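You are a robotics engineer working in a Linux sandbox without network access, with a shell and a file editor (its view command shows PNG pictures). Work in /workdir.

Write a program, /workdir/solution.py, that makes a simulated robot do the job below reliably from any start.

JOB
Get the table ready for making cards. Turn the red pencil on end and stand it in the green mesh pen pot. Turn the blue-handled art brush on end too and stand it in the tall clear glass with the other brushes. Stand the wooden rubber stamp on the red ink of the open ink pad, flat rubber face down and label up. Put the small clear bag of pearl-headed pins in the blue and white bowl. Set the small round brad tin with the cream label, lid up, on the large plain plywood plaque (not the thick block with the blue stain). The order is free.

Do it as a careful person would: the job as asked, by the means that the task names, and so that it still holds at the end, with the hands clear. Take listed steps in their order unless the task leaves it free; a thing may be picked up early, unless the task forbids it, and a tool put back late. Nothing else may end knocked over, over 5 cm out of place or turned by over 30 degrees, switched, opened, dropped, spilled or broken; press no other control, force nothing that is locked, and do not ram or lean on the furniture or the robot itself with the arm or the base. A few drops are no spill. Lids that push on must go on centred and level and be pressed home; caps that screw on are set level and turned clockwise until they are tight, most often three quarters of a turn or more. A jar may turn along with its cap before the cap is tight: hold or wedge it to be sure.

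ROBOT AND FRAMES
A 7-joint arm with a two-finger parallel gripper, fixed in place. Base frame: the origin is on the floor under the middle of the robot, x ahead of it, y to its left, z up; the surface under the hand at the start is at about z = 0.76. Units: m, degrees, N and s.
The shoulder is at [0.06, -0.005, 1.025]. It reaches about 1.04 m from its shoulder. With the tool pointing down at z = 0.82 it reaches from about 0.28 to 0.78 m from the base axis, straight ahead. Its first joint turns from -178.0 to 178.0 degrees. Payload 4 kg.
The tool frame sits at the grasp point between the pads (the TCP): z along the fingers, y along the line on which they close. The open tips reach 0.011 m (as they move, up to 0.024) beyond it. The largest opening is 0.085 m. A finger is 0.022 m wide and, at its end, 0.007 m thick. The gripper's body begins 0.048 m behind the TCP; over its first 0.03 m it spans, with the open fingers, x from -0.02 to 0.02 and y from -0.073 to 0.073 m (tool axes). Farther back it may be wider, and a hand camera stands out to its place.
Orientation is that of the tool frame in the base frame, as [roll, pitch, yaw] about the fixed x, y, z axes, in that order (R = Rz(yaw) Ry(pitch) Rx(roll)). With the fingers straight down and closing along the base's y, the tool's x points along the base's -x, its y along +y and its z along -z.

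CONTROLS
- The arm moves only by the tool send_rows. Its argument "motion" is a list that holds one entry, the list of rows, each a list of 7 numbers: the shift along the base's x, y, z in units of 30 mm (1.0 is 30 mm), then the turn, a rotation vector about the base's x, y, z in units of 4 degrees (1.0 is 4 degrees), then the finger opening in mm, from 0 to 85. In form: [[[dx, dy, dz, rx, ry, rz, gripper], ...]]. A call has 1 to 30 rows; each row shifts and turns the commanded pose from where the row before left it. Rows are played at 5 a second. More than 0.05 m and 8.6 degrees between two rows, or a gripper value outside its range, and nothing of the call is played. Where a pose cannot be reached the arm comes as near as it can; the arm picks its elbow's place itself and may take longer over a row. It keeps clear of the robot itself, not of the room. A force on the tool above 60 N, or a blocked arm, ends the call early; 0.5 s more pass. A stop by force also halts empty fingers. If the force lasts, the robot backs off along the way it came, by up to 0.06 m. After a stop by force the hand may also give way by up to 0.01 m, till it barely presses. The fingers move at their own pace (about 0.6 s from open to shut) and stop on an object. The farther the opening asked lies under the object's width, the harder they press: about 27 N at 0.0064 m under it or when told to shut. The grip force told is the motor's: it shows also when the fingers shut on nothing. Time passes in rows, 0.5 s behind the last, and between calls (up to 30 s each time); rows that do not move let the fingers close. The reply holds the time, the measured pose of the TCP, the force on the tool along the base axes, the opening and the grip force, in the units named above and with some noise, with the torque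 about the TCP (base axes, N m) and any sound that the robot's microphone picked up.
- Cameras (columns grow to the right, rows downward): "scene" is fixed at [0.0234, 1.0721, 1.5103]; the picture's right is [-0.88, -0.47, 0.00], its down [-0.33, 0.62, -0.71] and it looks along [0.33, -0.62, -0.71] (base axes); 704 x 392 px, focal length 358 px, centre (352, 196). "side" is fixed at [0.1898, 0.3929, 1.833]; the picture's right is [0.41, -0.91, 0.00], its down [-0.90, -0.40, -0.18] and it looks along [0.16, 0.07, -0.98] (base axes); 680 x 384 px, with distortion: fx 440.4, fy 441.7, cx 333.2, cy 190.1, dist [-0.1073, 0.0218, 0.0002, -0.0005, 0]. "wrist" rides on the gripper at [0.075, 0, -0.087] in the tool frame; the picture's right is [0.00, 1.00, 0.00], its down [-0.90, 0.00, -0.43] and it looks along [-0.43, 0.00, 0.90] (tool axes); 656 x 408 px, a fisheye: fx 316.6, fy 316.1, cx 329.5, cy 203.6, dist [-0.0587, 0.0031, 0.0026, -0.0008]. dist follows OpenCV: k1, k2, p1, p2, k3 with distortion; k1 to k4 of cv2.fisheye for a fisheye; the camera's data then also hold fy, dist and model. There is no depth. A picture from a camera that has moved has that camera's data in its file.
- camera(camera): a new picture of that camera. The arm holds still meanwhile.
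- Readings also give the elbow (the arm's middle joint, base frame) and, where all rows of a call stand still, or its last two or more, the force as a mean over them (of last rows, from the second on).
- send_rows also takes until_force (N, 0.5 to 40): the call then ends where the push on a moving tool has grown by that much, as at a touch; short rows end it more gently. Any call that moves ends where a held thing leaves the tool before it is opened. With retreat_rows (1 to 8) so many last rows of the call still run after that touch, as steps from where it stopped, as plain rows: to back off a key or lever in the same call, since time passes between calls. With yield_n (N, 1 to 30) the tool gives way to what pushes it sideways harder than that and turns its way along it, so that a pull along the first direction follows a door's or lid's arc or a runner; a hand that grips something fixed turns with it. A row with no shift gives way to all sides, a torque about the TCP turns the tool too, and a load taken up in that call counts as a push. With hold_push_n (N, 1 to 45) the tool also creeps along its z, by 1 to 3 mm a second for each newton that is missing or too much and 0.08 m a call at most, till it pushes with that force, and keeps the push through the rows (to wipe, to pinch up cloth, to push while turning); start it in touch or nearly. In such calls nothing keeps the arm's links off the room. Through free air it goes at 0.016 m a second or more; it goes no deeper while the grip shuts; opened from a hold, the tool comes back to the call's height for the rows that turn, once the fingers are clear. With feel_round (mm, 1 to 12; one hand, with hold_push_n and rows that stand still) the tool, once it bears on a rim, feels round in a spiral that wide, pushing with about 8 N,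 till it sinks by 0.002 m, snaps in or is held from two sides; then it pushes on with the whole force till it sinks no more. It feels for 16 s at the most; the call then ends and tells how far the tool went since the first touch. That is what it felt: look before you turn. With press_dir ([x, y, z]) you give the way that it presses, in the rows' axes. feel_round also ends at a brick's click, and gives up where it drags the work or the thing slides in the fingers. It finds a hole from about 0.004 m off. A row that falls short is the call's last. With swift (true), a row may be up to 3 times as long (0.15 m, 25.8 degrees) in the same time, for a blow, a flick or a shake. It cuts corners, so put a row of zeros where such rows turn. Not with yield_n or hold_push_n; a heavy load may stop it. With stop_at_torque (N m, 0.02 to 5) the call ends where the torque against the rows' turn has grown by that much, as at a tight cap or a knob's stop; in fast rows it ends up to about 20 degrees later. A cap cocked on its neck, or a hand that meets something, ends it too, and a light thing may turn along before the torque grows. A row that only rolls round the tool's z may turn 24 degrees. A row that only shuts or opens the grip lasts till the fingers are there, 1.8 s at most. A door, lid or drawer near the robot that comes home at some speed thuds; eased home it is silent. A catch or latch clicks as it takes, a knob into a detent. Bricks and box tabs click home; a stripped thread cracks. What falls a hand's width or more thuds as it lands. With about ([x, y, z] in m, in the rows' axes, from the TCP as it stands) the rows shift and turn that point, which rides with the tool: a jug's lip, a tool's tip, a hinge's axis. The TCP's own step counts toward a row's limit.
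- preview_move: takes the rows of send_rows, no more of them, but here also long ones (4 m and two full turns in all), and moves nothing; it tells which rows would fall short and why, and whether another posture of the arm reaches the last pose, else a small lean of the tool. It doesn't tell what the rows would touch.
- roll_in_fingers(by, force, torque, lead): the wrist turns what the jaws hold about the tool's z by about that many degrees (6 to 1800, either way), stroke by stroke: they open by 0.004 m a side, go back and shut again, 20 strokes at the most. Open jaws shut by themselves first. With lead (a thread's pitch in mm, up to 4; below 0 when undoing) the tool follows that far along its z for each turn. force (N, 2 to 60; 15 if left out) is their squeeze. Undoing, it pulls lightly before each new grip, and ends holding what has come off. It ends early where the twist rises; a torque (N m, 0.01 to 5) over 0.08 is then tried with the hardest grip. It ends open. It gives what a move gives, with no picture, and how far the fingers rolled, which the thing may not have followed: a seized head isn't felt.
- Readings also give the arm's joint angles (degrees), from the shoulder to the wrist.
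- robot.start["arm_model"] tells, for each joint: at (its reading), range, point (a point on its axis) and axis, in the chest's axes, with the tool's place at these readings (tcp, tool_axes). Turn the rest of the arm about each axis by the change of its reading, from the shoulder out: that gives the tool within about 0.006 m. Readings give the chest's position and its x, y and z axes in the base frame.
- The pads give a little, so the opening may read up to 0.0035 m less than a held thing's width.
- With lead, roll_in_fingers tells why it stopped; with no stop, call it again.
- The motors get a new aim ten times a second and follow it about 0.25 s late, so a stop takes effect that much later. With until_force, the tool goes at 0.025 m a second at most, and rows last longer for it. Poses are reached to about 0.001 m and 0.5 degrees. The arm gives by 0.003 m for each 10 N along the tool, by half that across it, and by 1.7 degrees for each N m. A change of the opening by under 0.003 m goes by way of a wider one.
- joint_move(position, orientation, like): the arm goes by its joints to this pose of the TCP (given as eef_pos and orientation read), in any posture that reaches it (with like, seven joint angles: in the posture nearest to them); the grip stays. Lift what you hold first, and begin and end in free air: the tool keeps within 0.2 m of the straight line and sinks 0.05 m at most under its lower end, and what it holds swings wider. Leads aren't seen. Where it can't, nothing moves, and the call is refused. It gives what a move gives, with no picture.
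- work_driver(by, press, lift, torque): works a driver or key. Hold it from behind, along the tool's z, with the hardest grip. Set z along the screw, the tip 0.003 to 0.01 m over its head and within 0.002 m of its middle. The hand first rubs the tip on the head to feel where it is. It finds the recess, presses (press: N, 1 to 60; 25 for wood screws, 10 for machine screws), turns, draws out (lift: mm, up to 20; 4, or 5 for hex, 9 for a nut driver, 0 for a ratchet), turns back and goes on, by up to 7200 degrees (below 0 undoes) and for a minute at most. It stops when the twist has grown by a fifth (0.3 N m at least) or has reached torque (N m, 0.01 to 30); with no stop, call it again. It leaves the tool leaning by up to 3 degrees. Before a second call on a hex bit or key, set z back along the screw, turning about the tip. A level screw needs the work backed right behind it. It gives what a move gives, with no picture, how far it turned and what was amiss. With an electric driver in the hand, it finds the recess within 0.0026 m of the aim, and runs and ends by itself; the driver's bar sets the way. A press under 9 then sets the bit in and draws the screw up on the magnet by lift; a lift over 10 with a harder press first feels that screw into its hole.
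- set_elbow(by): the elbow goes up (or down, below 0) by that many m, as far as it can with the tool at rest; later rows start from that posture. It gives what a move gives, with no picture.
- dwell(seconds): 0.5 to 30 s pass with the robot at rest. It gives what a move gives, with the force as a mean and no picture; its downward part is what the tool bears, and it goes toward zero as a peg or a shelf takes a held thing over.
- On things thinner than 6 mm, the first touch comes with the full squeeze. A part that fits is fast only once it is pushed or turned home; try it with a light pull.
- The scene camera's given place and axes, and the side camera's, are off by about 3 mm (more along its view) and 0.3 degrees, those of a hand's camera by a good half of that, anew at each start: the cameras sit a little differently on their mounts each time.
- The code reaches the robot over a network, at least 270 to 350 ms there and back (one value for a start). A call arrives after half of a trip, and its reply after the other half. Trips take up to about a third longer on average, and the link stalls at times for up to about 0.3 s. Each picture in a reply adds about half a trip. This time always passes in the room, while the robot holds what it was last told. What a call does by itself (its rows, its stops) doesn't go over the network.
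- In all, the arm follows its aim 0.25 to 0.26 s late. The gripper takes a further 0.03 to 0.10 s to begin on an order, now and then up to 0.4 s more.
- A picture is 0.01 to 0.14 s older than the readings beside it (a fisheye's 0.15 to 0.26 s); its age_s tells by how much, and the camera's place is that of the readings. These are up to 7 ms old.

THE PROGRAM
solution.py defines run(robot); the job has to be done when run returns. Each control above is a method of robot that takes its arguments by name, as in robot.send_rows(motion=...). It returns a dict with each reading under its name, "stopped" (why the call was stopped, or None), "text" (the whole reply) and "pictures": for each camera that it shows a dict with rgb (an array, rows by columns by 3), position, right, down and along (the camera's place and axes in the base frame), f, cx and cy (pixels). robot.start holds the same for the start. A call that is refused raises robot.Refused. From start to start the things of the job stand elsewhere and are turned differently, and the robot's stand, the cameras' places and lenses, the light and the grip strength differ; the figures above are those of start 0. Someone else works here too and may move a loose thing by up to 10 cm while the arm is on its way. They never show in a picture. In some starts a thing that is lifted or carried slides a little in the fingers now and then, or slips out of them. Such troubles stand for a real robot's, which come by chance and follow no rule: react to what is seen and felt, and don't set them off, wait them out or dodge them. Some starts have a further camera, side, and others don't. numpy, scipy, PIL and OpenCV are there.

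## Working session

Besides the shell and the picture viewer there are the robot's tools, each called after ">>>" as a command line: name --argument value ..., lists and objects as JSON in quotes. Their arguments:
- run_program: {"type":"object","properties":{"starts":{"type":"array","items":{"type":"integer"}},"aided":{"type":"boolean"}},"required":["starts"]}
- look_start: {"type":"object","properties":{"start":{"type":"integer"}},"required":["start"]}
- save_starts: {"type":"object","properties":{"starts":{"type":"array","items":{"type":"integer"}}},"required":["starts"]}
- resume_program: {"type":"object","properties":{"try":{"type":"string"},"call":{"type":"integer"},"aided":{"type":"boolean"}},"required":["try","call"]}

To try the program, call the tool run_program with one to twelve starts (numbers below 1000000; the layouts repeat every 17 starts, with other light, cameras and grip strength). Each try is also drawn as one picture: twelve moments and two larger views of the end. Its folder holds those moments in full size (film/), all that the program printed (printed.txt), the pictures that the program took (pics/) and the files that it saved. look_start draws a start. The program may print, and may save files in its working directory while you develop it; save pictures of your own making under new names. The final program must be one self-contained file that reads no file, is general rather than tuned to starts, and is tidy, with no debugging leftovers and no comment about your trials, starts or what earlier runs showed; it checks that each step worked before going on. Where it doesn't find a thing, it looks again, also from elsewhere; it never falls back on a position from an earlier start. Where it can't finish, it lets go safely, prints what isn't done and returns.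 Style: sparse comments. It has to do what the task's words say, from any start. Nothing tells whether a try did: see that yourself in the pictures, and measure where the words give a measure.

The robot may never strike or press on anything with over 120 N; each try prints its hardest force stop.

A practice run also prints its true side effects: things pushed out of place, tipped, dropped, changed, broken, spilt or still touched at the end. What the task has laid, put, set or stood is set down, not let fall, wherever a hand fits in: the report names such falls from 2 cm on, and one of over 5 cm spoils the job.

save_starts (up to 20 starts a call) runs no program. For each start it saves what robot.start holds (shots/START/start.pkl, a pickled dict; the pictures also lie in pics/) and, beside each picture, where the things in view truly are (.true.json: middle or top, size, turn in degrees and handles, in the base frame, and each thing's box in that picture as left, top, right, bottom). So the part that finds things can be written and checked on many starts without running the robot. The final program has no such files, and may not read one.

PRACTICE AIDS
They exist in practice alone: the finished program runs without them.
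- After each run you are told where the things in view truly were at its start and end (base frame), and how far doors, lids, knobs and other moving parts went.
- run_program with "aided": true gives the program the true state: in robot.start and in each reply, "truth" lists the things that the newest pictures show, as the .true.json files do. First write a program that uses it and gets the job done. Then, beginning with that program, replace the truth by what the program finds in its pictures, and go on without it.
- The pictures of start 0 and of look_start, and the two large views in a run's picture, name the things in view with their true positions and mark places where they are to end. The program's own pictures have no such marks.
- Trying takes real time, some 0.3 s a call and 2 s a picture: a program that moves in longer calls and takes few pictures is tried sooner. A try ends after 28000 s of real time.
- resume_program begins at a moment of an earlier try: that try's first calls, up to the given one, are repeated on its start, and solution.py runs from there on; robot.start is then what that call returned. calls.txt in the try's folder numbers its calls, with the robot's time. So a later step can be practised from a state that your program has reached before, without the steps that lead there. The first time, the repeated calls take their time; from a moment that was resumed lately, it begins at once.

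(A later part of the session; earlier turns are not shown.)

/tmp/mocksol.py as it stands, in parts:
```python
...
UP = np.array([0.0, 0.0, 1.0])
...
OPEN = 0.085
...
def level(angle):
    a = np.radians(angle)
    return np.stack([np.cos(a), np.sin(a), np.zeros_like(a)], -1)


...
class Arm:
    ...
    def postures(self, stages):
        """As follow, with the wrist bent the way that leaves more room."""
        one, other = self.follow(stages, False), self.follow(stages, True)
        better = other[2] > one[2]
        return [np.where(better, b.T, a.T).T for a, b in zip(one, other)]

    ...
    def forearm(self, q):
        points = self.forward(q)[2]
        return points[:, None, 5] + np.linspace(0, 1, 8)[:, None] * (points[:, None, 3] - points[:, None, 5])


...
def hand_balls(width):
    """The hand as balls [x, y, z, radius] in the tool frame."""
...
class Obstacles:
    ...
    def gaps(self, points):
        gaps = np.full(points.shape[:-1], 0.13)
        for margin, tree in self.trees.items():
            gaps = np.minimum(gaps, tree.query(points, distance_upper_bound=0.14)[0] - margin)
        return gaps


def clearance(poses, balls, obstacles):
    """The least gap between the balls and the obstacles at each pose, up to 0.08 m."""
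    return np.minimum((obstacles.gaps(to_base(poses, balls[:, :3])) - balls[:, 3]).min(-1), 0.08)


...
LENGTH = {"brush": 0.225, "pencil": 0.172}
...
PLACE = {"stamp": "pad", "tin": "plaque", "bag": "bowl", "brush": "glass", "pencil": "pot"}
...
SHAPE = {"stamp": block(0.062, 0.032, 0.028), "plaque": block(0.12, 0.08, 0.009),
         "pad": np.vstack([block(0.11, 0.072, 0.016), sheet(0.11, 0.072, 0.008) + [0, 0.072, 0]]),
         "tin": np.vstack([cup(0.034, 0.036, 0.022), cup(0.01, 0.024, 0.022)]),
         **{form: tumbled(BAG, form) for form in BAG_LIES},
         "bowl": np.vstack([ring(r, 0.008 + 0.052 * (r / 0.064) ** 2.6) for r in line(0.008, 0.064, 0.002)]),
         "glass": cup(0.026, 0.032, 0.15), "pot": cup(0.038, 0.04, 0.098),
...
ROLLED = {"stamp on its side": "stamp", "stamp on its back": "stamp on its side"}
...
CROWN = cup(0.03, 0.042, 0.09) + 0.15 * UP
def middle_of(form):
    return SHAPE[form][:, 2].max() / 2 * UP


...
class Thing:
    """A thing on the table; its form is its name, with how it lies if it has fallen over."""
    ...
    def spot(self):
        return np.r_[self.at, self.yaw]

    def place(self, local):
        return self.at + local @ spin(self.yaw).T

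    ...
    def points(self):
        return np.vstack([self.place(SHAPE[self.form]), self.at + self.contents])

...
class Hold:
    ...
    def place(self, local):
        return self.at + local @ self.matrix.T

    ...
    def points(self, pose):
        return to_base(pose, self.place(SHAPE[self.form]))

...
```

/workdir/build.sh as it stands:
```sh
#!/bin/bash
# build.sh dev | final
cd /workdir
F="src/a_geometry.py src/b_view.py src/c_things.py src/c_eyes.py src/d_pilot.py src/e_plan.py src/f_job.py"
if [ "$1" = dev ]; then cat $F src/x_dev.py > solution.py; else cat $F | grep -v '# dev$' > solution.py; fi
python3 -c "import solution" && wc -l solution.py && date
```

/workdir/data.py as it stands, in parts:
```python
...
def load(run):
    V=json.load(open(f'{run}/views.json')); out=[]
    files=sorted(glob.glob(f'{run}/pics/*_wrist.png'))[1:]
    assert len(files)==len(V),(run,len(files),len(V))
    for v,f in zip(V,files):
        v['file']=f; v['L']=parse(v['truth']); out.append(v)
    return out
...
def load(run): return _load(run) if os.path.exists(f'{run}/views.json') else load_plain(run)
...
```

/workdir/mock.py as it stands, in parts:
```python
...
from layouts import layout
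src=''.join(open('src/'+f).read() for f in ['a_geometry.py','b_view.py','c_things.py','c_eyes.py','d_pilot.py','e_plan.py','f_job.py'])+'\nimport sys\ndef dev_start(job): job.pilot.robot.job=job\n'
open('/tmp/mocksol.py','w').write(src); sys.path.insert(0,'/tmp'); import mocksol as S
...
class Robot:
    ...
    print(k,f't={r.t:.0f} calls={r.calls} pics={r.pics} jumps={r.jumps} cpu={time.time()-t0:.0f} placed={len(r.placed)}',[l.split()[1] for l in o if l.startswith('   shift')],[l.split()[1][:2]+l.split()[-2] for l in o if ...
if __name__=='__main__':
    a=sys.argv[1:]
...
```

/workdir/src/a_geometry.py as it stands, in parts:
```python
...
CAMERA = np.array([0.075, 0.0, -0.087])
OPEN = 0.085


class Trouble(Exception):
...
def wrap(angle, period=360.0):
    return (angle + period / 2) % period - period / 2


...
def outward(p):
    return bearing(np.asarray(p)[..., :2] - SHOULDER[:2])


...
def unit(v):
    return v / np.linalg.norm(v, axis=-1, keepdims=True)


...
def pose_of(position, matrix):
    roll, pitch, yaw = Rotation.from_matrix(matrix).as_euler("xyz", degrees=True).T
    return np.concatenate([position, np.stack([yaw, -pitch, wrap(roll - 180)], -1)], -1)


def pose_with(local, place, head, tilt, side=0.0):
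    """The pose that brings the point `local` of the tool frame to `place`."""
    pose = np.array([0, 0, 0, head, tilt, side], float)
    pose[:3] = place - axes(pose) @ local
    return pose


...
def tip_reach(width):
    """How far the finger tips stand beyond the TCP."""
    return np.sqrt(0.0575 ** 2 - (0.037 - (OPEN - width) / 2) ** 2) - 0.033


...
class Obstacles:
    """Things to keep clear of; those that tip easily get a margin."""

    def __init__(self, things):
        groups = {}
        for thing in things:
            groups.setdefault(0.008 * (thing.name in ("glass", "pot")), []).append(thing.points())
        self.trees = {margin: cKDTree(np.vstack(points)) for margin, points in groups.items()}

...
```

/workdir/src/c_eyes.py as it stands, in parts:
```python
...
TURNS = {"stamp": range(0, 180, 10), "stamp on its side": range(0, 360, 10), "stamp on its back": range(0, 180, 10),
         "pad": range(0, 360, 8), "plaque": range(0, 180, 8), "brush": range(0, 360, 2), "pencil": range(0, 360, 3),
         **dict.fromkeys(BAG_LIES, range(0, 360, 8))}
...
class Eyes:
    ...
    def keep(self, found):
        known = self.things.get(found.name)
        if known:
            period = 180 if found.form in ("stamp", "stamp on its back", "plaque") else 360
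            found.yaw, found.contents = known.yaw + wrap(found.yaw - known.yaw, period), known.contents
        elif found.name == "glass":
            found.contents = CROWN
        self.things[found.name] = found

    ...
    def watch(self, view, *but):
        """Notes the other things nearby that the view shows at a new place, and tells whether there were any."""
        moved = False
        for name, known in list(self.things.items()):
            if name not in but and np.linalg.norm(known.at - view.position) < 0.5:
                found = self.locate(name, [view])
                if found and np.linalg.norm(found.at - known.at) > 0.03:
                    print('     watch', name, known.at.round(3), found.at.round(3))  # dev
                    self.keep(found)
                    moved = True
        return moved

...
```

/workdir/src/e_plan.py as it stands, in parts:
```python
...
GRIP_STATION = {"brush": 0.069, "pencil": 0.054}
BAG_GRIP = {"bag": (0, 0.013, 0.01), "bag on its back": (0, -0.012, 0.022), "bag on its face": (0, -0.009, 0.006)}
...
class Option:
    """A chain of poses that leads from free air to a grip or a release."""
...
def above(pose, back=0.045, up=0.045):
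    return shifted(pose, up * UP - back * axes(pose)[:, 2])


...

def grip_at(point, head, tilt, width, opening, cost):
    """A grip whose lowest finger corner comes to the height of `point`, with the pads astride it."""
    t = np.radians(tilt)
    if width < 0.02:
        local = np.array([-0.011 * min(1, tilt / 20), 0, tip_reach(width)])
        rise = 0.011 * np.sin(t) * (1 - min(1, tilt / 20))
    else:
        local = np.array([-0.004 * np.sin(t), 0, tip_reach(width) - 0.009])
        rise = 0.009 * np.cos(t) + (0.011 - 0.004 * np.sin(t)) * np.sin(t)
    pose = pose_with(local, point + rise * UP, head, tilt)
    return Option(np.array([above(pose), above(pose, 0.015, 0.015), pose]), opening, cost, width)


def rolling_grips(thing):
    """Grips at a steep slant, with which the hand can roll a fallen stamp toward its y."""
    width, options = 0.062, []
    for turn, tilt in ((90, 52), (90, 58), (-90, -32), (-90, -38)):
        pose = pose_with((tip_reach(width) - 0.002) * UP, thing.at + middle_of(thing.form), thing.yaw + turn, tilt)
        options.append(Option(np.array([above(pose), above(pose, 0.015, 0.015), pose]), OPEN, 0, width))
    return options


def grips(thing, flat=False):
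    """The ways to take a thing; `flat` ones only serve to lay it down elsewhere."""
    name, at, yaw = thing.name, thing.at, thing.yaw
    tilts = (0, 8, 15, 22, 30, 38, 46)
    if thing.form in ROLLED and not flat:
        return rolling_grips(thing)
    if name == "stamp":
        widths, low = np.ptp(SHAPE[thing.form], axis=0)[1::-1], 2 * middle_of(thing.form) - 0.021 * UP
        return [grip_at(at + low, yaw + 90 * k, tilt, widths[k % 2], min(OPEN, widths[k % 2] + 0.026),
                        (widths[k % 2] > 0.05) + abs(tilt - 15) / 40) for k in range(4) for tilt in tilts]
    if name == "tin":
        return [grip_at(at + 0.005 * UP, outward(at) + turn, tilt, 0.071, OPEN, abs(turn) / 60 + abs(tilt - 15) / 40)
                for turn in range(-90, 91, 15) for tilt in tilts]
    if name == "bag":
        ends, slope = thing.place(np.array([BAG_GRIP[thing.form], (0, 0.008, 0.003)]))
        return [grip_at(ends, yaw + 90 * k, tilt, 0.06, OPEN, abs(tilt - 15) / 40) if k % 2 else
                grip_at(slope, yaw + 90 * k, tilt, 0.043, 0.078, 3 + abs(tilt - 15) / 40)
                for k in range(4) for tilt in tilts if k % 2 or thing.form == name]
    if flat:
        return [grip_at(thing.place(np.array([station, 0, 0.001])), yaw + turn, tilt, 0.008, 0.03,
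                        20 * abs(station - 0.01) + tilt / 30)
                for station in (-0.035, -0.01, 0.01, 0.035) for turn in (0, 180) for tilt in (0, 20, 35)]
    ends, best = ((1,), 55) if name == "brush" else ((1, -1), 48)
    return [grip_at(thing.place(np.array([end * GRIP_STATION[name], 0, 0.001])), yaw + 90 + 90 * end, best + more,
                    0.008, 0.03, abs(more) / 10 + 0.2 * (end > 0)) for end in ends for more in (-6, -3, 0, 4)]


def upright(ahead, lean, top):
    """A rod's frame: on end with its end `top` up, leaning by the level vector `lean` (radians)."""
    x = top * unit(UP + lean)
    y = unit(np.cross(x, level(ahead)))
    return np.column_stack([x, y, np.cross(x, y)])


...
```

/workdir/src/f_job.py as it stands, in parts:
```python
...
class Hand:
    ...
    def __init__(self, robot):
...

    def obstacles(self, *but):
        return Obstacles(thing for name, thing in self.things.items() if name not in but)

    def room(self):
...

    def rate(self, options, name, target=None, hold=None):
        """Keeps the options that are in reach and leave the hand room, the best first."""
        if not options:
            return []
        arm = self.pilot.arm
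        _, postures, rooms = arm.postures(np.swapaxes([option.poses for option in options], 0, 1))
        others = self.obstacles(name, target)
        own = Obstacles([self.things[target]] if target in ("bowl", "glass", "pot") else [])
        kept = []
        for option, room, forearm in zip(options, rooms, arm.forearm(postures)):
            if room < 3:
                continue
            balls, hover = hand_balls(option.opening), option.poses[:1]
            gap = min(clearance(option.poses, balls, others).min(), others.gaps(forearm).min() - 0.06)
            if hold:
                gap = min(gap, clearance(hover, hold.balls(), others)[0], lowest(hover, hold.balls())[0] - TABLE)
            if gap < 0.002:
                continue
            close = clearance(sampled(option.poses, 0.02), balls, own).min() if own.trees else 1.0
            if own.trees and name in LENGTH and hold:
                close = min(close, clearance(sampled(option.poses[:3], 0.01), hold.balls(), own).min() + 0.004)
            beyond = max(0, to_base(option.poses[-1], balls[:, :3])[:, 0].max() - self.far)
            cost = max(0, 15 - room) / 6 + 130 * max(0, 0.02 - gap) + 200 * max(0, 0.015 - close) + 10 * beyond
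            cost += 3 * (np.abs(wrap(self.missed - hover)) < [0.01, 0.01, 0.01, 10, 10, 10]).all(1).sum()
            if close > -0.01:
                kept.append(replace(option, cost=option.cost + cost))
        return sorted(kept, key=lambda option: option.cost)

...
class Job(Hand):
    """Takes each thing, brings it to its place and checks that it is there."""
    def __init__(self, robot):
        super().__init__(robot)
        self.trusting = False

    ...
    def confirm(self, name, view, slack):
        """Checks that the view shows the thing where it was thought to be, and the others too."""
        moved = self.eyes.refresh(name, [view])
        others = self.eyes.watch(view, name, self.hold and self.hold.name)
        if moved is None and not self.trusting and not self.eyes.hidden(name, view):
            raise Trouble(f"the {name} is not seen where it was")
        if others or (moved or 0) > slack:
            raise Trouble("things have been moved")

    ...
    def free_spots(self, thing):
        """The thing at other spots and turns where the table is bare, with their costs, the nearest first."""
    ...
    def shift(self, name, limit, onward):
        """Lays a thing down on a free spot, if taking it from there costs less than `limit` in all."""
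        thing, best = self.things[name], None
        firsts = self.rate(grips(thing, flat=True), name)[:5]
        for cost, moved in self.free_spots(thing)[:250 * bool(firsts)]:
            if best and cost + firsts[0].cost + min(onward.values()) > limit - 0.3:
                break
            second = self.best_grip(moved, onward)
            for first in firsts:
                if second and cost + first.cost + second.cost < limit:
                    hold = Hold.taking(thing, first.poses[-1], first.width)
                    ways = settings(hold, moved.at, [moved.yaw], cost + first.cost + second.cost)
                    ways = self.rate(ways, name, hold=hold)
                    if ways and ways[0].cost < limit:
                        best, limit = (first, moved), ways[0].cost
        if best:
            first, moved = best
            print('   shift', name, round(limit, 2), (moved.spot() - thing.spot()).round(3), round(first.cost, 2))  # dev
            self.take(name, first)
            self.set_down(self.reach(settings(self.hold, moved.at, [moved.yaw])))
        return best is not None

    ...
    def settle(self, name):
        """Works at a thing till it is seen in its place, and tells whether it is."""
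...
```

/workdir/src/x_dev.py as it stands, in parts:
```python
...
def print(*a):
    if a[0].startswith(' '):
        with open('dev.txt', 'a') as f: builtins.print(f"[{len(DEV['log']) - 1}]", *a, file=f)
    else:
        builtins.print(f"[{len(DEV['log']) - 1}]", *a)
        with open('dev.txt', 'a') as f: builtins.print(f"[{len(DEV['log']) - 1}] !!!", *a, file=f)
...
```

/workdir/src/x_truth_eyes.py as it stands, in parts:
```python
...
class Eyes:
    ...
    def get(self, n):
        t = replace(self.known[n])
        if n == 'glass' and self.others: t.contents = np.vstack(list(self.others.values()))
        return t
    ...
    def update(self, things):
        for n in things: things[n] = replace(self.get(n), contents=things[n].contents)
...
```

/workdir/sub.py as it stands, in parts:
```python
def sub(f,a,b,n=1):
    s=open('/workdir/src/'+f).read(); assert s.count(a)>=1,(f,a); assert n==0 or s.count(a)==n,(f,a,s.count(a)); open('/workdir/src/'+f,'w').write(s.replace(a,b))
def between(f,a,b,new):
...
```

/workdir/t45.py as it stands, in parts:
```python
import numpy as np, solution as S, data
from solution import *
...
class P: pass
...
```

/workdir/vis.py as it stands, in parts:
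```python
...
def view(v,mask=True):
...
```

```bash
cd /workdir; export OMP_NUM_THREADS=1 OPENBLAS_NUM_THREADS=1; cat > t46.py <<'E'
import sys,io,contextlib,pickle
from mock import *
def cases(k,N=6):
    r=Robot(k); rng=np.random.default_rng(k+100); out=[]
    for n in PLACE:
        c=0
        while c<N:
            tall=r.W[rng.choice(['glass','pot'])]
            t=Thing(n,tall.at+level(rng.uniform(0,360))*np.sqrt(rng.uniform(0,1))*.14,rng.uniform(0,360))
            o=cKDTree(np.vstack([r.W[m].place(SHAPE[m]) for m in r.W if m!=n])[:,:2])
            if o.query(t.points()[:,:2])[0].min()>.004 and all(np.linalg.norm(t.at-r.W[m].at)>.04 for m in('glass','pot','bowl')) and t.at[0]<r.W['pad'].at[0]+.02: out.append(t); c+=1
    return r,out
def job_for(r,t,crown=False):
    j=S.Job(r); j.things.update({n:replace(x) for n,x in r.W.items()}); j.things[t.name]=t
    if crown: j.things['glass'].contents=CROWN
    j.far=max(x.at[0] for x in r.W.values()); j.eyes.unfit=1
    return j
def ev(k):
    r,C=cases(k); res=[]
    for t in C:
        j=job_for(r,t); t0=time.time()
        a=j.rate(grips(t),t.name); b=j.rate(grips(t,flat=True),t.name)
        res.append((k,t.name,bool(a),bool(b),time.time()-t0,t.spot().round(3).tolist()))
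    return res
if __name__=='__main__':
    from multiprocessing import Pool
    R=sum(Pool(2).map(ev,range(17),1),[])
    for n in PLACE:
        X=[x for x in R if x[1]==n]
        print(n,len(X),'no direct',sum(not x[2] for x in X),'none',sum(not(x[2] or x[3]) for x in X),'t',np.mean([x[4] for x in X]).round(2))
    pickle.dump(R,open('/tmp/wedge.pkl','wb'))
E
time python3 t46.py
```

```text
stamp 102 no direct 10 none 10 t 0.14
tin 102 no direct 6 none 6 t 0.39
bag 102 no direct 8 none 8 t 0.14
brush 102 no direct 78 none 16 t 0.09
pencil 102 no direct 42 none 9 t 0.1
real	0m48.064s
user	1m30.408s
sys	0m0.112s
```

```bash
cd /workdir; export OMP_NUM_THREADS=1 OPENBLAS_NUM_THREADS=1; cat > t47.py <<'E'
from t46 import *
R=pickle.load(open('/tmp/wedge.pkl','rb'))
F=[x for x in R if not(x[2] or x[3])]
def fam(t):
    n,yaw=t.name,t.yaw; out=[]
    if n=='stamp':
        for k,skew,tilt,off in product(range(4),(0,-15,15,-30,30),(-30,-15,0,12,24,36,48,58),(0,-1,1)):
            w=(.032,.062)[k%2]; head=yaw+90*k+skew
            ext=w*np.cos(np.radians(skew))+ (.094-w)*abs(np.sin(np.radians(skew)))
            if ext>.08: continue
            p=t.at+.012*UP+off*(.022,.009)[k%2]*level(head-skew)
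            out.append(((k%2,abs(skew),tilt,off),grip_at(p,head,tilt,w,min(OPEN,ext+.014),0)))
    if n=='tin':
        for h,tilt in product(range(0,360,10),(-30,-15,0,12,24,36,48,58)):
            out.append(((0,0,tilt,0),grip_at(t.at+.005*UP,h,tilt,.071,OPEN,0)))
    if n=='bag':
        for k,skew,tilt,off in product(range(4),(0,-15,15,-30,30),(-30,-15,0,12,24,36,48,58),(0,-1,1)):
            head=yaw+90*k+skew
            ends, slope = t.place(np.array([BAG_GRIP['bag'], (0, 0.008, 0.003)]))
            p=(slope,ends)[k%2]+off*(.02,.012)[k%2]*level(head-skew)
            if k%2 and abs(skew)>15: continue
            out.append(((k%2,abs(skew),tilt,off),grip_at(p,head,tilt,(.043,.06)[k%2],(.078,OPEN)[k%2],0)))
    if n in LENGTH:
        for st,turn,skew,tilt in product(np.linspace(-1,1,7)*(LENGTH[n]/2-.015),(0,180),(0,-15,15,-30,30),(-30,-15,0,12,24,36,48,58)):
            out.append(((0,abs(skew),tilt,round(st,2)),grip_at(t.place(np.array([st,0,.001])),yaw+turn+skew,tilt,.008,.03,0)))
    return out
def ev2(x):
    r=Robot(x[0]); t=Thing(x[1],np.array(x[5][:3]),x[5][3]); j=job_for(r,t); f=fam(t)
    for i,(k,o) in enumerate(f): o.width=i
    t0=time.time(); ok=j.rate([o for _,o in f],t.name)
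    return x[0],x[1],len(f),len(ok),round(time.time()-t0,1),sorted({f[o.width][0] for o in ok},key=lambda k:(k[1],abs(k[3]),abs(k[2]-20)))[:3],round(ok[0].cost,1) if ok else None, (t.at-r.W['glass'].at)[:2].round(3),(t.at-r.W['pot'].at)[:2].round(3)
if __name__=='__main__':
    from multiprocessing import Pool
    for y in sorted(Pool(2).map(ev2,F,1),key=lambda y:y[1]): print(str(y).replace('np.float64','').replace('array',''))
E
time python3 t47.py
```

```text
(0, 'bag', 384, 9, 0.7, [(0, 0, 24, 1), (0, 0, 36, 1), (0, 0, -15, -1)], (0.9), ([-0.101,  0.176]), ([ 0.065, -0.043]))
(3, 'bag', 384, 15, 0.3, [(1, 15, 58, -1), (0, 30, 36, 0), (0, 30, 48, 0)], (0.0), ([-0.032, -0.073]), ([ 0.093, -0.136]))
(8, 'bag', 384, 0, 0.9, [], None, ([-0.048,  0.063]), ([ 0.078, -0.074]))
(8, 'bag', 384, 0, 0.9, [], None, ([-0.054,  0.045]), ([ 0.072, -0.092]))
(9, 'bag', 384, 8, 0.3, [(1, 15, 36, 0), (1, 15, 48, 0), (1, 15, 58, 0)], (1.1), ([ 0.082, -0.062]), ([ 0.228, -0.271]))
(10, 'bag', 384, 2, 0.6, [(0, 0, 0, 1), (0, 30, -15, 0)], (3.3), ([0.025, 0.074]), ([ 0.145, -0.111]))
(10, 'bag', 384, 3, 0.7, [(1, 0, 12, -1), (1, 0, -15, 1), (1, 15, 12, -1)], (1.1), ([-0.07 ,  0.104]), ([ 0.05 , -0.081]))
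(15, 'bag', 384, 0, 0.4, [], None, ([0.079, 0.029]), ([ 0.165, -0.187]))
(0, 'brush', 560, 124, 0.9, [(0, 0, 48, (-0.03)), (0, 0, 24, (0.06)), (0, 0, 12, (0.06))], (0.0), ([-0.072,  0.05 ]), ([ 0.094, -0.169]))
(1, 'brush', 560, 78, 0.6, [(0, 0, 24, (0.06)), (0, 0, 12, (0.06)), (0, 0, 36, (0.06))], (0.0), ([-0.108,  0.264]), ([-0.041,  0.037]))
(2, 'brush', 560, 72, 0.7, [(0, 0, -15, (-0.03)), (0, 0, -30, (-0.03)), (0, 0, 24, (-0.07))], (0.5), ([0.052, 0.017]), ([ 0.141, -0.262]))
(2, 'brush', 560, 65, 0.8, [(0, 0, 12, (0.06)), (0, 0, -15, (0.06)), (0, 0, 24, (-0.1))], (0.0), ([-0.056,  0.246]), ([ 0.033, -0.033]))
(3, 'brush', 560, 0, 0.6, [], None, ([-0.068,  0.03 ]), ([ 0.057, -0.033]))
(5, 'brush', 560, 82, 0.9, [(0, 0, 12, (0.06)), (0, 0, 24, (-0.07)), (0, 0, 12, (-0.07))], (0.0), ([-0.121,  0.202]), ([ 0.043, -0.024]))
(6, 'brush', 560, 116, 0.9, [(0, 0, 24, (0.06)), (0, 0, 12, (0.06)), (0, 0, 0, (0.06))], (0.0), ([-0.103,  0.312]), ([0.082, 0.055]))
(6, 'brush', 560, 39, 0.6, [(0, 0, 24, (0.06)), (0, 0, 12, (0.06)), (0, 0, 0, (0.06))], (0.1), ([-0.188,  0.328]), ([-0.003,  0.071]))
(8, 'brush', 560, 77, 1.3, [(0, 0, 24, (0.1)), (0, 0, 12, (0.1)), (0, 0, 36, (0.1))], (0.0), ([-0.089,  0.018]), ([ 0.037, -0.119]))
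(9, 'brush', 560, 86, 0.4, [(0, 0, 48, (-0.03)), (0, 0, 58, (-0.03)), (0, 0, 24, (-0.07))], (0.0), ([ 0.066, -0.057]), ([ 0.212, -0.266]))
(9, 'brush', 560, 53, 0.6, [(0, 0, 24, (-0.07)), (0, 0, 12, (-0.07)), (0, 0, 24, (-0.1))], (0.0), ([-0.197,  0.267]), ([-0.051,  0.058]))
(10, 'brush', 560, 9, 0.8, [(0, 0, 12, (-0.1)), (0, 15, 12, (-0.1)), (0, 30, 12, (-0.07))], (2.0), ([-0.081,  0.214]), ([0.039, 0.029]))
(11, 'brush', 560, 10, 0.9, [(0, 15, 48, (-0.07)), (0, 15, -15, (-0.07)), (0, 15, -30, (-0.07))], (1.2), ([0.013, 0.059]), ([ 0.098, -0.171]))
(13, 'brush', 560, 70, 0.8, [(0, 0, 12, (0.03)), (0, 0, 12, (0.06)), (0, 0, 0, (0.06))], (0.0), ([0.08 , 0.278]), ([0.034, 0.05 ]))
(13, 'brush', 560, 27, 0.7, [(0, 0, 12, (-0.1)), (0, 0, 0, (-0.1)), (0, 15, 12, (0.06))], (0.2), ([0.088, 0.208]), ([ 0.042, -0.02 ]))
(14, 'brush', 560, 71, 0.9, [(0, 0, 0, (0.06)), (0, 0, -15, (0.06)), (0, 0, 48, (-0.07))], (0.0), ([0.025, 0.035]), ([ 0.102, -0.219]))
(0, 'pencil', 560, 34, 0.6, [(0, 0, -15, (-0.02)), (0, 0, 0, (-0.05)), (0, 0, -15, (-0.05))], (0.0), ([ 0.008, -0.055]), ([ 0.174, -0.274]))
(3, 'pencil', 560, 15, 0.5, [(0, 0, 12, (-0.05)), (0, 15, 12, (-0.05)), (0, 15, -15, (-0.05))], (0.0), ([-0.05 , -0.065]), ([ 0.075, -0.128]))
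(4, 'pencil', 560, 36, 1.0, [(0, 0, -15, (-0.02)), (0, 0, 48, (-0.05)), (0, 0, 24, (0.07))], (0.0), ([-0.081,  0.05 ]), ([-0.055, -0.125]))
(8, 'pencil', 560, 2, 1.0, [(0, 30, 12, (-0.05)), (0, 30, -15, (-0.05))], (1.6), ([-0.021,  0.192]), ([0.105, 0.055]))
(9, 'pencil', 560, 7, 0.3, [(0, 15, 36, (0.0)), (0, 15, 24, (-0.02)), (0, 15, 24, (-0.05))], (1.3), ([-0.042,  0.218]), ([0.104, 0.009]))
(9, 'pencil', 560, 15, 0.4, [(0, 15, 12, (0.0)), (0, 15, 24, (-0.07)), (0, 30, 12, (0.0))], (0.4), ([ 0.084, -0.095]), ([ 0.23 , -0.304]))
(10, 'pencil', 560, 15, 0.4, [(0, 0, 24, (0.05)), (0, 0, 36, (0.05)), (0, 0, -30, (0.05))], (1.0), ([-0.041,  0.266]), ([0.079, 0.081]))
(11, 'pencil', 560, 19, 0.6, [(0, 0, 12, (0.02)), (0, 0, 24, (-0.07)), (0, 0, 36, (-0.07))], (1.1), ([-0.012,  0.338]), ([0.073, 0.108]))
(11, 'pencil', 560, 62, 1.0, [(0, 0, 36, (0.02)), (0, 0, 24, (-0.05)), (0, 0, 12, (-0.05))], (0.0), ([-0.059,  0.064]), ([ 0.026, -0.166]))
(1, 'stamp', 480, 29, 0.4, [(1, 0, -15, 0), (0, 0, 36, -1), (0, 0, 48, -1)], (0.0), ([ 0.065, -0.011]), ([ 0.132, -0.238]))
(3, 'stamp', 480, 0, 0.6, [], None, ([-0.057,  0.032]), ([ 0.068, -0.031]))
(7, 'stamp', 480, 23, 0.7, [(0, 0, 24, -1), (0, 0, 12, -1), (0, 0, -15, 1)], (0.0), ([-0.1  ,  0.185]), ([ 0.073, -0.011]))
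(7, 'stamp', 480, 1, 0.3, [(0, 15, 58, -1)], (2.3), ([ 0.092, -0.002]), ([ 0.265, -0.198]))
(10, 'stamp', 480, 0, 0.6, [], None, ([-0.044,  0.239]), ([0.076, 0.054]))
(10, 'stamp', 480, 22, 0.6, [(0, 0, 12, 0), (0, 0, 12, 1), (0, 0, 12, -1)], (0.0), ([-0.177,  0.272]), ([-0.057,  0.087]))
(10, 'stamp', 480, 6, 0.7, [(0, 0, 24, -1), (0, 0, 36, -1), (0, 15, 36, 0)], (2.3), ([0.031, 0.07 ]), ([ 0.151, -0.115]))
(11, 'stamp', 480, 30, 0.8, [(1, 0, 0, 0), (1, 0, -15, 0), (0, 0, 0, 1)], (0.8), ([0.064, 0.058]), ([ 0.149, -0.172]))
(13, 'stamp', 480, 39, 0.4, [(0, 0, -15, 0), (0, 0, 0, 1), (0, 0, -15, 1)], (0.0), ([-0.057, -0.049]), ([-0.103, -0.277]))
(15, 'stamp', 480, 0, 0.4, [], None, ([ 0.058, -0.044]), ([ 0.144, -0.26 ]))
(0, 'tin', 288, 0, 0.3, [], None, ([0.072, 0.034]), ([ 0.238, -0.185]))
(8, 'tin', 288, 0, 0.7, [], None, ([-0.076,  0.062]), ([ 0.05 , -0.075]))
(9, 'tin', 288, 1, 0.2, [(0, 0, 12, 0)], (4.0), ([-0.045,  0.222]), ([0.101, 0.013]))
(10, 'tin', 288, 4, 0.5, [(0, 0, 12, 0)], (1.7), ([-0.07 ,  0.117]), ([ 0.05 , -0.068]))
(11, 'tin', 288, 3, 0.4, [(0, 0, 24, 0), (0, 0, -15, 0)], (2.2), ([0.085, 0.005]), ([ 0.17 , -0.225]))
(12, 'tin', 288, 0, 0.3, [], None, ([0.095, 0.021]), ([ 0.237, -0.279]))
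real	0m16.670s
user	0m32.622s
sys	0m0.099s
```

```bash
cd /workdir; export OMP_NUM_THREADS=1 OPENBLAS_NUM_THREADS=1; grep -l "no room" runs/*/printed.txt; for f in $(grep -l "no room" runs/*/printed.txt); do d=$(dirname $f); grep -m2 "no room" $f; [ -f $d/dev.txt ] && grep -B3 -m1 "no room" $d/dev.txt | cut -c1-200; done; cat > t48.py <<'E'
from t47 import *
for k,n,sp in [(8,'stamp',[.557,.142,.76,119])]:
  for crown in (False,True):
    r=Robot(k); t=Thing(n,np.array(sp[:3]),sp[3]); j=job_for(r,t,crown); f=fam(t)
    for i,(kk,o) in enumerate(f): o.width=i
    ok=j.rate([o for _,o in f],t.name)
    print(len(j.rate(grips(t),n)),[(f[o.width][0],round(o.poses[0,3]),round(o.cost,1)) for o in ok])
E
python3 t48.py
```

```text
runs/017_start53/printed.txt
runs/022_start314/printed.txt
[33] bag: there is no room to take the bag and bring it to its place
[34] bag: there is no room to take the bag and bring it to its place
[32]      refresh bag on its face ([0.653, 0.649, 0.76, 254.762], 0.68, 1.0, 1.69, 5.7)
[32] !!! bag 0.15 30 [0.493 0.6   0.908] [{'centre': [0.403, 0.617, 0.767], 'tilt': 151, 'yaw': -156.0}] bag on its face [  0.653   0.649   0.76  254.762]
[33]      refresh bag on its face ([0.651, 0.652, 0.76, 244.091], 0.32, 1.0, 1.62, 4.0)
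[33] !!! bag: there is no room to take the bag and bring it to its place
stamp: there is no room to take the stamp and bring it to its place
stamp: there is no room to take the stamp and bring it to its place
0 [((1, 0, -30, 1), 209, np.float64(2.1)), ((0, 0, 0, 1), 119, np.float64(2.1)), ((0, 15, 0, 1), 104, np.float64(2.1)), ((0, 15, 0, 1), 134, np.float64(2.1)), ((0, 30, 0, 1), 149, np.float64(2.1)), ((1, 0, 36, -1), 389, np.float64(2.2)), ((1, 0, 48, -1), 389, np.float64(4.0))]
0 [((1, 0, -30, 1), 209, np.float64(2.1)), ((1, 0, 36, -1), 389, np.float64(2.2)), ((1, 0, 48, -1), 389, np.float64(4.0))]
```

```bash
cd /workdir; export OMP_NUM_THREADS=1 OPENBLAS_NUM_THREADS=1; cat > t49.py <<'E'
from t47 import *
import t47
def ev3(x):
    r=Robot(x[0]); t=Thing(x[1],np.array(x[5][:3]),x[5][3]); j=job_for(r,t); f=fam(t)
    _,post,rooms=j.pilot.arm.postures(np.swapaxes([o.poses for _,o in f],0,1)); others=j.obstacles(t.name); best={}
    for (k,o),room,fa in zip(f,rooms,j.pilot.arm.forearm(post)):
        if room<3: continue
        g=min(clearance(o.poses,hand_balls(o.opening),others).min(),others.gaps(fa).min()-.06)
        best[k[1]]=max(best.get(k[1],-1),g)
    return x[0],x[1],[round(1000*best.get(s,-1)) for s in (0,15,30)],(t.at-r.W['glass'].at)[:2].round(3),(t.at-r.W['pot'].at)[:2].round(3)
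if __name__=='__main__':
    from multiprocessing import Pool
    for y in sorted(Pool(2).map(ev3,F,1),key=lambda y:y[1]):
        if y[2][0]<4: print(str(y).replace('np.float64','').replace('array',''))
E
time python3 t49.py
```

```text
(3, 'bag', [-4, 3, 48], ([-0.032, -0.073]), ([ 0.093, -0.136]))
(8, 'bag', [2, -1, -6], ([-0.048,  0.063]), ([ 0.078, -0.074]))
(8, 'bag', [1, 1, 1], ([-0.054,  0.045]), ([ 0.072, -0.092]))
(9, 'bag', [-14, 24, -6], ([ 0.082, -0.062]), ([ 0.228, -0.271]))
(15, 'bag', [-1, -6, -9], ([0.079, 0.029]), ([ 0.165, -0.187]))
(3, 'brush', [-2, 0, -4], ([-0.068,  0.03 ]), ([ 0.057, -0.033]))
(10, 'brush', [2, 3, 5], ([-0.081,  0.214]), ([0.039, 0.029]))
(11, 'brush', [2, 5, 11], ([0.013, 0.059]), ([ 0.098, -0.171]))
(8, 'pencil', [-1, 0, 7], ([-0.021,  0.192]), ([0.105, 0.055]))
(9, 'pencil', [-1000, 10, 6], ([-0.042,  0.218]), ([0.104, 0.009]))
(9, 'pencil', [-6, 22, 40], ([ 0.084, -0.095]), ([ 0.23 , -0.304]))
(3, 'stamp', [-12, -12, -12], ([-0.057,  0.032]), ([ 0.068, -0.031]))
(7, 'stamp', [-4, 5, -14], ([ 0.092, -0.002]), ([ 0.265, -0.198]))
(10, 'stamp', [-1, 2, 1], ([-0.044,  0.239]), ([0.076, 0.054]))
(15, 'stamp', [-10, -10, -4], ([ 0.058, -0.044]), ([ 0.144, -0.26 ]))
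(0, 'tin', [-4, -1000, -1000], ([0.072, 0.034]), ([ 0.238, -0.185]))
(8, 'tin', [2, -1000, -1000], ([-0.076,  0.062]), ([ 0.05 , -0.075]))
(9, 'tin', [2, -1000, -1000], ([-0.045,  0.222]), ([0.101, 0.013]))
(12, 'tin', [-7, -1000, -1000], ([0.095, 0.021]), ([ 0.237, -0.279]))
real	0m18.098s
user	0m34.951s
sys	0m0.101s
```

```bash
cd /workdir; export OMP_NUM_THREADS=1 OPENBLAS_NUM_THREADS=1; python3 - <<'E'
from sub import *
between('e_plan.py','def grip_at(','def rolling_grips','''def grip_at(point, head, tilt, width, opening, cost):
    """A grip whose lowest finger corner comes to the height of `point`, with the pads astride it."""
    sin, cos = np.sin(np.radians(tilt)), np.cos(np.radians(tilt))
    if width < 0.02:
        local = np.array([-0.011 * np.clip(tilt / 20, -1, 1), 0, tip_reach(width)])
        rise = (0.011 - abs(local[0])) * abs(sin)
    else:
        local = np.array([-0.004 * sin, 0, tip_reach(width) - 0.009])
        rise = 0.009 * cos + (0.011 - abs(local[0])) * abs(sin)
    pose = pose_with(local, point + rise * UP, head, tilt)
    return Option(np.array([above(pose), above(pose, 0.015, 0.015), pose]), opening, cost, width)


''')
between('e_plan.py','def grips(thing','def upright(','''def pinches(thing):
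    """Where the pads can take a thing: point, head, width, opening, cost, and how far off the point they may be."""
    name, at, yaw = thing.name, thing.at, thing.yaw
    if name == "stamp":
        (length, width, _), low = np.ptp(SHAPE[thing.form], axis=0), at + 2 * middle_of(thing.form) - 0.021 * UP
        return [(low, yaw + 90 * k, length, OPEN, 1, 0.008) if k % 2 else
                (low, yaw + 90 * k, width, width + 0.026, 0, 0.022) for k in range(4)]
    if name == "tin":
        return [(at + 0.005 * UP, outward(at) + turn, 0.071, OPEN, abs(turn) / 60, 0) for turn in range(-90, 91, 15)]
    if name == "bag":
        ends, slope = thing.place(np.array([BAG_GRIP[thing.form], (0, 0.008, 0.003)]))
        return [(ends, yaw + 90 * k, 0.06, OPEN, 0, 0.012) if k % 2 else (slope, yaw + 90 * k, 0.043, 0.078, 3, 0.02)
                for k in range(4) if k % 2 or thing.form == name]
    return [(at + 0.001 * UP, yaw + turn, 0.008, 0.03, 0, LENGTH[name] / 2 - 0.02) for turn in (0, 180)]


def grips(thing, flat=False):
    """The ways to take a thing; `flat` ones only serve to lay it down elsewhere."""
    name, yaw = thing.name, thing.yaw
    if thing.form in ROLLED and not flat:
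        return rolling_grips(thing)
    if name not in LENGTH:
        return [grip_at(point, head, tilt, width, opening, cost + abs(tilt - 15) / 40)
                for point, head, width, opening, cost, _ in pinches(thing) for tilt in (0, 8, 15, 22, 30, 38, 46)]
    if flat:
        return [grip_at(thing.place(np.array([station, 0, 0.001])), yaw + turn, tilt, 0.008, 0.03,
                        20 * abs(station - 0.01) + tilt / 30)
                for station in (-0.035, -0.01, 0.01, 0.035) for turn in (0, 180) for tilt in (0, 20, 35)]
    ends, best = ((1,), 55) if name == "brush" else ((1, -1), 48)
    return [grip_at(thing.place(np.array([end * GRIP_STATION[name], 0, 0.001])), yaw + 90 + 90 * end, best + more,
                    0.008, 0.03, abs(more) / 10 + 0.2 * (end > 0)) for end in ends for more in (-6, -3, 0, 4)]


def cramped_grips(thing):
    """Grips off the middle and at any slant, to get a thing out of a tight spot."""
    return [grip_at(point + off * level(head), head, tilt, width, min(opening, width + 0.018),
                    cost / 3 + 0.5 * abs(off) / (play or 1) + abs(tilt - 15) / 80)
            for point, head, width, opening, cost, play in pinches(thing)
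            for off in np.unique(np.linspace(-play, play, 7)) for tilt in range(-30, 60, 8)]


''')
sub('a_geometry.py','''    def __init__(self, things):
        groups = {}
        for thing in things:
            groups.setdefault(0.008 * (thing.name in ("glass", "pot")), []).append(thing.points())
''','''    def __init__(self, things, margin=MARGIN):
        groups = {}
        for thing in things:
            groups.setdefault(margin * (thing.name in ("glass", "pot")), []).append(thing.points())
''')
sub('a_geometry.py','OPEN = 0.085\n','OPEN = 0.085\nMARGIN = 0.008\n')
sub('f_job.py','''    def obstacles(self, *but):
        return Obstacles(thing for name, thing in self.things.items() if name not in but)
''','''    def obstacles(self, *but, margin=MARGIN):
        return Obstacles((thing for name, thing in self.things.items() if name not in but), margin)
''')
sub('f_job.py','def rate(self, options, name, target=None, hold=None):','def rate(self, options, name, target=None, hold=None, margin=MARGIN):')
sub('f_job.py','others = self.obstacles(name, target)\n','others = self.obstacles(name, target, margin=margin)\n')
sub('f_job.py','''        firsts = self.rate(grips(thing, flat=True), name)[:5]
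''','''        firsts = (self.rate(grips(thing, flat=True), name) or self.rate(cramped_grips(thing), name, margin=0.003))[:5]
''')
sub('c_eyes.py','''                if found and np.linalg.norm(found.at - known.at) > 0.03:
''','''                way = found.at - known.at if found else np.zeros(3)
                if np.linalg.norm(way) > 0.03 and np.linalg.norm(np.cross(way, unit(known.at - view.position))) > 0.012:
''')
sub('f_job.py','''        if others or (moved or 0) > slack:''','''        if others and not self.trusting or (moved or 0) > slack:''')
sub('c_eyes.py','''            found.yaw, found.contents = known.yaw + wrap(found.yaw - known.yaw, period), known.contents
''','''            found.yaw = known.yaw + (found.form in TURNS) * wrap(found.yaw - known.yaw, period)
            found.contents = known.contents
''')
E
./build.sh dev; python3 t45.py | grep -c watch; cat > t50.py <<'E'
from t46 import *
import mock
R=pickle.load(open('/tmp/wedge.pkl','rb'))
F=[(8,'stamp',0,0,0,[.557,.142,.76,119])]+[x for x in R if not(x[2] or x[3])]
def go(i):
    x=F[i]; r=Robot(x[0]); t=Thing(x[1],np.array(x[5][:3]),x[5][3]); r.W[t.name]=t; j=job_for(r,t,True); r.job=j; out=io.StringIO(); t0=time.time()
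    worst=[1,'']; sr=r.send_rows
    def send(motion,**k):
        p0=pose_of(r.p,r.R); ps=[]; p,M=r.p,r.R
        for row in motion[0]:
            p=p+np.array(row[:3])*.03; M=Rotation.from_rotvec(np.array(row[3:6])*4,degrees=True).as_matrix()@M; ps.append(pose_of(p,M))
        ob=Obstacles([r.W[n] for n in('glass','pot') if not(r.held and PLACE[r.held.name]==n and np.linalg.norm(r.p[:2]-r.W[n].at[:2])<.08 and r.p[2]>.86)],0)
        g=clearance(np.array(ps),hand_balls(round(max(r.w,.008),3)),ob).min()
        if g<worst[0]: worst[:]=g,sys._getframe(3).f_code.co_name+'/'+sys._getframe(4).f_code.co_name
        return sr(motion,**k)
    r.send_rows=send
    with contextlib.redirect_stdout(out):
        try: ok=j.settle(t.name)
        except Exception: ok=traceback.format_exc()
    o=out.getvalue().splitlines()
    return i,x[0],x[1],ok,round(time.time()-t0),round(1000*worst[0],1),worst[1],[l[:70] for l in o if l[0]!=' '][:3],r.events
if __name__=='__main__':
    from multiprocessing import Pool
    for y in Pool(2).imap(go,[int(a) for a in sys.argv[1:]] or range(len(F))): print(*y,flush=True)
E
timeout 560 python3 t50.py
```

```text
1804 solution.py
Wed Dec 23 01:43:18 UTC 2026
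0
0 8 stamp True 32 12.8 take/tk [] []
1 0 tin False 24 30.8 go_straight/reach ['tin: there is no room to take the tin and bring it to its place', 'tin: the arm finds no clear way', 'tin: there is no room to take the tin and bring it to its place'] []
2 0 bag True 13 8.0 go_straight/reach [] []
3 0 brush True 13 14.5 move/stand [] []
4 0 pencil True 5 16.8 go_straight/reach [] []
5 1 stamp False 126 19.9 move/take ['stamp: the arm finds no clear way', 'stamp: the arm finds no clear way', 'stamp: the arm finds no clear way'] []
6 1 brush True 6 14.4 land/take [] []
7 2 brush True 12 19.8 land/take [] []
8 2 brush True 10 13.6 land/take [] []
9 3 stamp False 8 41.8 go_straight/reach ['stamp: there is no room to take the stamp and bring it to its place', 'stamp: there is no room to take the stamp and bring it to its place', 'stamp: there is no room to take the stamp and bring it to its place'] []
10 3 bag True 7 4.3 take/tk ['bag: there is no room to take the bag and bring it to its place'] []
11 3 brush False 19 39.2 go_straight/reach ['brush: there is no room to take the brush and bring it to its place', 'brush: there is no room to take the brush and bring it to its place', 'brush: there is no room to take the brush and bring it to its place'] []
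12 3 pencil False 5 58.4 go_straight/reach ['pencil: there is no room to take the pencil and bring it to its place', 'pencil: there is no room to take the pencil and bring it to its place', 'pencil: there is no room to take the pencil and bring it to its place'] []
13 4 pencil True 7 17.3 move/take [] []
14 5 brush True 11 19.4 land/take [] []
15 6 brush True 10 30.2 move/stand [] []
16 6 brush True 11 29.1 land/take [] []
17 7 stamp True 13 18.0 take/tk [] []
18 7 stamp False 7 46.8 go_straight/reach ['stamp: there is no room to take the stamp and bring it to its place', 'stamp: there is no room to take the stamp and bring it to its place', 'stamp: there is no room to take the stamp and bring it to its place'] []
19 8 tin False 11 43.6 go_straight/reach ['tin: there is no room to take the tin and bring it to its place', 'tin: there is no room to take the tin and bring it to its place', 'tin: there is no room to take the tin and bring it to its place'] []
20 8 bag False 15 38.3 go_straight/reach ['bag: there is no room to take the bag and bring it to its place', 'bag: there is no room to take the bag and bring it to its place', 'bag: there is no room to take the bag and bring it to its place'] []
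21 8 bag False 13 32.8 go_straight/reach ['bag: there is no room to take the bag and bring it to its place', 'bag: there is no room to take the bag and bring it to its place', 'bag: there is no room to take the bag and bring it to its place'] []
22 8 brush True 8 26.5 move/stand [] []
23 8 pencil False 6 71.0 go_straight/reach ['pencil: there is no room to take the pencil and bring it to its place', 'pencil: there is no room to take the pencil and bring it to its place', 'pencil: there is no room to take the pencil and bring it to its place'] []
24 9 tin False 119 0.9 put_back/recover ['tin: the arm finds no clear way', 'tin: the arm finds no clear way', 'tin: the arm finds no clear way'] []
25 9 bag False 6 42.3 go_straight/reach ['bag: there is no room to take the bag and bring it to its place', 'bag: there is no room to take the bag and bring it to its place', 'bag: there is no room to take the bag and bring it to its place'] []
26 9 brush True 8 23.0 land/take [] []
27 9 brush True 6 18.4 land/take [] []
28 9 pencil False 4 72.2 go_straight/reach ['pencil: there is no room to take the pencil and bring it to its place', 'pencil: there is no room to take the pencil and bring it to its place', 'pencil: there is no room to take the pencil and bring it to its place'] []
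29 9 pencil False 5 58.4 go_straight/reach ['pencil: there is no room to take the pencil and bring it to its place', 'pencil: there is no room to take the pencil and bring it to its place', 'pencil: there is no room to take the pencil and bring it to its place'] []
30 10 stamp False 19 40.9 go_straight/reach ['stamp: there is no room to take the stamp and bring it to its place', 'stamp: there is no room to take the stamp and bring it to its place', 'stamp: there is no room to take the stamp and bring it to its place'] []
31 10 stamp True 16 27.3 take/tk [] []
32 10 stamp True 20 13.8 take/tk [] []
33 10 tin True 7 6.5 take/tk [] []
34 10 bag False 11 45.1 go_straight/reach ['bag: there is no room to take the bag and bring it to its place', 'bag: there is no room to take the bag and bring it to its place', 'bag: there is no room to take the bag and bring it to its place'] []
35 10 bag True 14 15.2 take/tk [] []
36 10 brush True 9 11.9 land/take [] []
37 10 pencil True 5 27.1 land/take [] []
38 11 stamp False 94 40.7 inspect/bring ['stamp: the arm finds no clear way', 'stamp: the arm finds no clear way', 'stamp: the arm finds no clear way'] []
39 11 tin False 28 42.0 go_straight/reach ['tin: the arm finds no clear way', 'tin: the arm finds no clear way', 'tin: the arm finds no clear way'] []
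40 11 brush True 12 13.7 land/take [] []
41 11 pencil True 6 4.8 land/take [] []
42 11 pencil True 8 8.6 land/take [] []
43 12 tin False 9 42.4 go_straight/reach ['DBG 15 [  0.721   0.163   1.053 -34.886  19.029   0.   ] [  0.705   0.', 'tin: there is no room to take the tin and bring it to its place', 'tin: there is no room to take the tin and bring it to its place'] []
44 13 stamp True 18 25.8 move/take [] []
45 13 brush True 10 25.0 land/take [] []
46 13 brush True 8 25.9 land/take [] []
47 14 brush True 11 23.7 land/take [] []
48 15 stamp False 7 30.4 go_straight/reach ['stamp: there is no room to take the stamp and bring it to its place', 'stamp: there is no room to take the stamp and bring it to its place', 'stamp: there is no room to take the stamp and bring it to its place'] []
49 15 bag False 8 46.7 go_straight/reach ['bag: there is no room to take the bag and bring it to its place', 'bag: there is no room to take the bag and bring it to its place', 'bag: there is no room to take the bag and bring it to its place'] []
```

```bash
cd /workdir; export OMP_NUM_THREADS=1 OPENBLAS_NUM_THREADS=1; cat > t51.py <<'E'
from t50 import *
def dbg(i):
    x=F[i]; o=[]
    for crown in (True,False):
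        r=Robot(x[0]); t=Thing(x[1],np.array(x[5][:3]),x[5][3]); r.W[t.name]=t; j=job_for(r,t,crown)
        f=j.rate(cramped_grips(t),t.name,margin=.003)
        o.append((len(j.rate(grips(t),t.name)),len(j.rate(grips(t,True),t.name)),len(f),[(round(wrap(g.poses[0,3]-outward(t.at))),round(g.poses[0,4]),round(float(g.cost),1)) for g in f[:3]]))
    return i,x[0],x[1],o,len(j.free_spots(t)),(t.at-r.W['glass'].at)[:2].round(3),(t.at-r.W['pot'].at)[:2].round(3)
from multiprocessing import Pool
for y in Pool(2).imap(dbg,[1,5,9,11,12,18,19,20,21,23,24,25,28,29,30,34,38,39,43,48,49]): print(*y)
E
python3 t51.py
```

```text
1 0 tin [(0, 0, 0, []), (0, 0, 0, [])] 96 [0.072 0.034] [ 0.238 -0.185]
5 1 stamp [(0, 0, 40, [(95, 42, 0.9), (95, 50, 0.9), (-85, -22, 1.0)]), (0, 0, 44, [(95, 42, 0.9), (95, 50, 0.9), (-85, -22, 1.0)])] 162 [ 0.065 -0.011] [ 0.132 -0.238]
9 3 stamp [(0, 0, 0, []), (0, 0, 0, [])] 120 [-0.057  0.032] [ 0.068 -0.031]
11 3 brush [(0, 0, 0, []), (0, 0, 0, [])] 76 [-0.068  0.03 ] [ 0.057 -0.033]
12 3 pencil [(0, 0, 0, []), (0, 0, 4, [(-51, 18, 1.5), (-51, 18, 2.7), (-51, 10, 2.8)])] 14 [-0.05  -0.065] [ 0.075 -0.128]
18 7 stamp [(0, 0, 0, []), (0, 0, 0, [])] 86 [ 0.092 -0.002] [ 0.265 -0.198]
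19 8 tin [(0, 0, 0, []), (0, 0, 0, [])] 180 [-0.076  0.062] [ 0.05  -0.075]
20 8 bag [(0, 0, 0, []), (0, 0, 1, [(170, -6, 3.5)])] 156 [-0.048  0.063] [ 0.078 -0.074]
21 8 bag [(0, 0, 0, []), (0, 0, 1, [(141, 2, 2.7)])] 164 [-0.054  0.045] [ 0.072 -0.092]
23 8 pencil [(0, 0, 0, []), (0, 0, 0, [])] 82 [-0.021  0.192] [0.105 0.055]
24 9 tin [(0, 0, 3, [(-15, 10, 3.4), (0, 10, 3.4), (15, 10, 3.9)]), (0, 0, 3, [(-15, 10, 3.4), (0, 10, 3.4), (15, 10, 3.9)])] 36 [-0.045  0.222] [0.101 0.013]
25 9 bag [(0, 0, 0, []), (0, 0, 0, [])] 60 [ 0.082 -0.062] [ 0.228 -0.271]
28 9 pencil [(0, 0, 0, []), (0, 0, 0, [])] 36 [-0.042  0.218] [0.104 0.009]
29 9 pencil [(0, 0, 0, []), (0, 0, 2, [(-53, 26, 3.9), (-53, 18, 4.8)])] 42 [ 0.084 -0.095] [ 0.23  -0.304]
30 10 stamp [(0, 0, 0, []), (0, 0, 0, [])] 150 [-0.044  0.239] [0.076 0.054]
34 10 bag [(0, 0, 0, []), (0, 0, 2, [(59, 2, 4.0), (59, 2, 5.1)])] 92 [0.025 0.074] [ 0.145 -0.111]
38 11 stamp [(0, 0, 20, [(62, -14, 1.3), (62, -14, 1.3), (62, -14, 1.5)]), (1, 1, 27, [(62, -6, 1.2), (62, -6, 1.2), (62, -6, 1.3)])] 172 [0.064 0.058] [ 0.149 -0.172]
39 11 tin [(0, 0, 13, [(0, -6, 1.8), (-15, -6, 1.9), (15, -6, 2.0)]), (0, 0, 16, [(0, -6, 0.9), (-15, -6, 1.1), (15, -6, 1.1)])] 132 [0.085 0.005] [ 0.17  -0.225]
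43 12 tin [(0, 0, 0, []), (0, 0, 1, [(15, 2, 3.6)])] 84 [0.095 0.021] [ 0.237 -0.279]
48 15 stamp [(0, 0, 0, []), (0, 0, 0, [])] 34 [ 0.058 -0.044] [ 0.144 -0.26 ]
49 15 bag [(0, 0, 0, []), (0, 0, 4, [(-31, 10, 2.5), (-31, 10, 2.6), (59, 10, 5.1)])] 26 [0.079 0.029] [ 0.165 -0.187]
```

```bash
cd /workdir; export OMP_NUM_THREADS=1 OPENBLAS_NUM_THREADS=1; timeout 500 python3 mock.py 0 8 | cut -c1-220; ./build.sh dev
```

```text
1 t=296 calls=129 pics=62 jumps=0 cpu=23 placed=5 ['brush'] ['st1.53', 'ti0.0', 'ba2.36', 'br0.51', 'pe2.33'] [] []
0 t=296 calls=129 pics=62 jumps=0 cpu=24 placed=5 ['brush'] ['st1.29', 'ti0.16', 'ba3.54', 'br3.27', 'pe1.01'] [] []
2 t=253 calls=111 pics=58 jumps=0 cpu=15 placed=5 [] ['st0.5', 'ti0.32', 'ba1.98', 'br0.25', 'pe0.08'] [] []
3 t=297 calls=129 pics=62 jumps=0 cpu=22 placed=5 ['brush'] ['st0.61', 'ti0.0', 'ba1.97', 'br0.3', 'pe0.03'] [] []
5 t=293 calls=128 pics=62 jumps=0 cpu=23 placed=5 ['brush'] ['st1.71', 'ti0.18', 'ba2.56', 'br0.65', 'pe0.28'] [] []
4 t=312 calls=133 pics=66 jumps=0 cpu=33 placed=5 ['brush'] ['st3.64', 'ti0.0', 'ba3.1', 'br0.36', 'pe1.71'] [] []
7 t=259 calls=112 pics=58 jumps=0 cpu=14 placed=5 [] ['st0.67', 'ti0.18', 'ba2.57', 'br0.25', 'pe0.23'] [] []
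6 t=285 calls=127 pics=62 jumps=0 cpu=22 placed=5 ['brush'] ['st0.73', 'ti0.0', 'ba4.9', 'br0.82', 'pe0.28'] [] []
1804 solution.py
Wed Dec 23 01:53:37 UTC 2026
```

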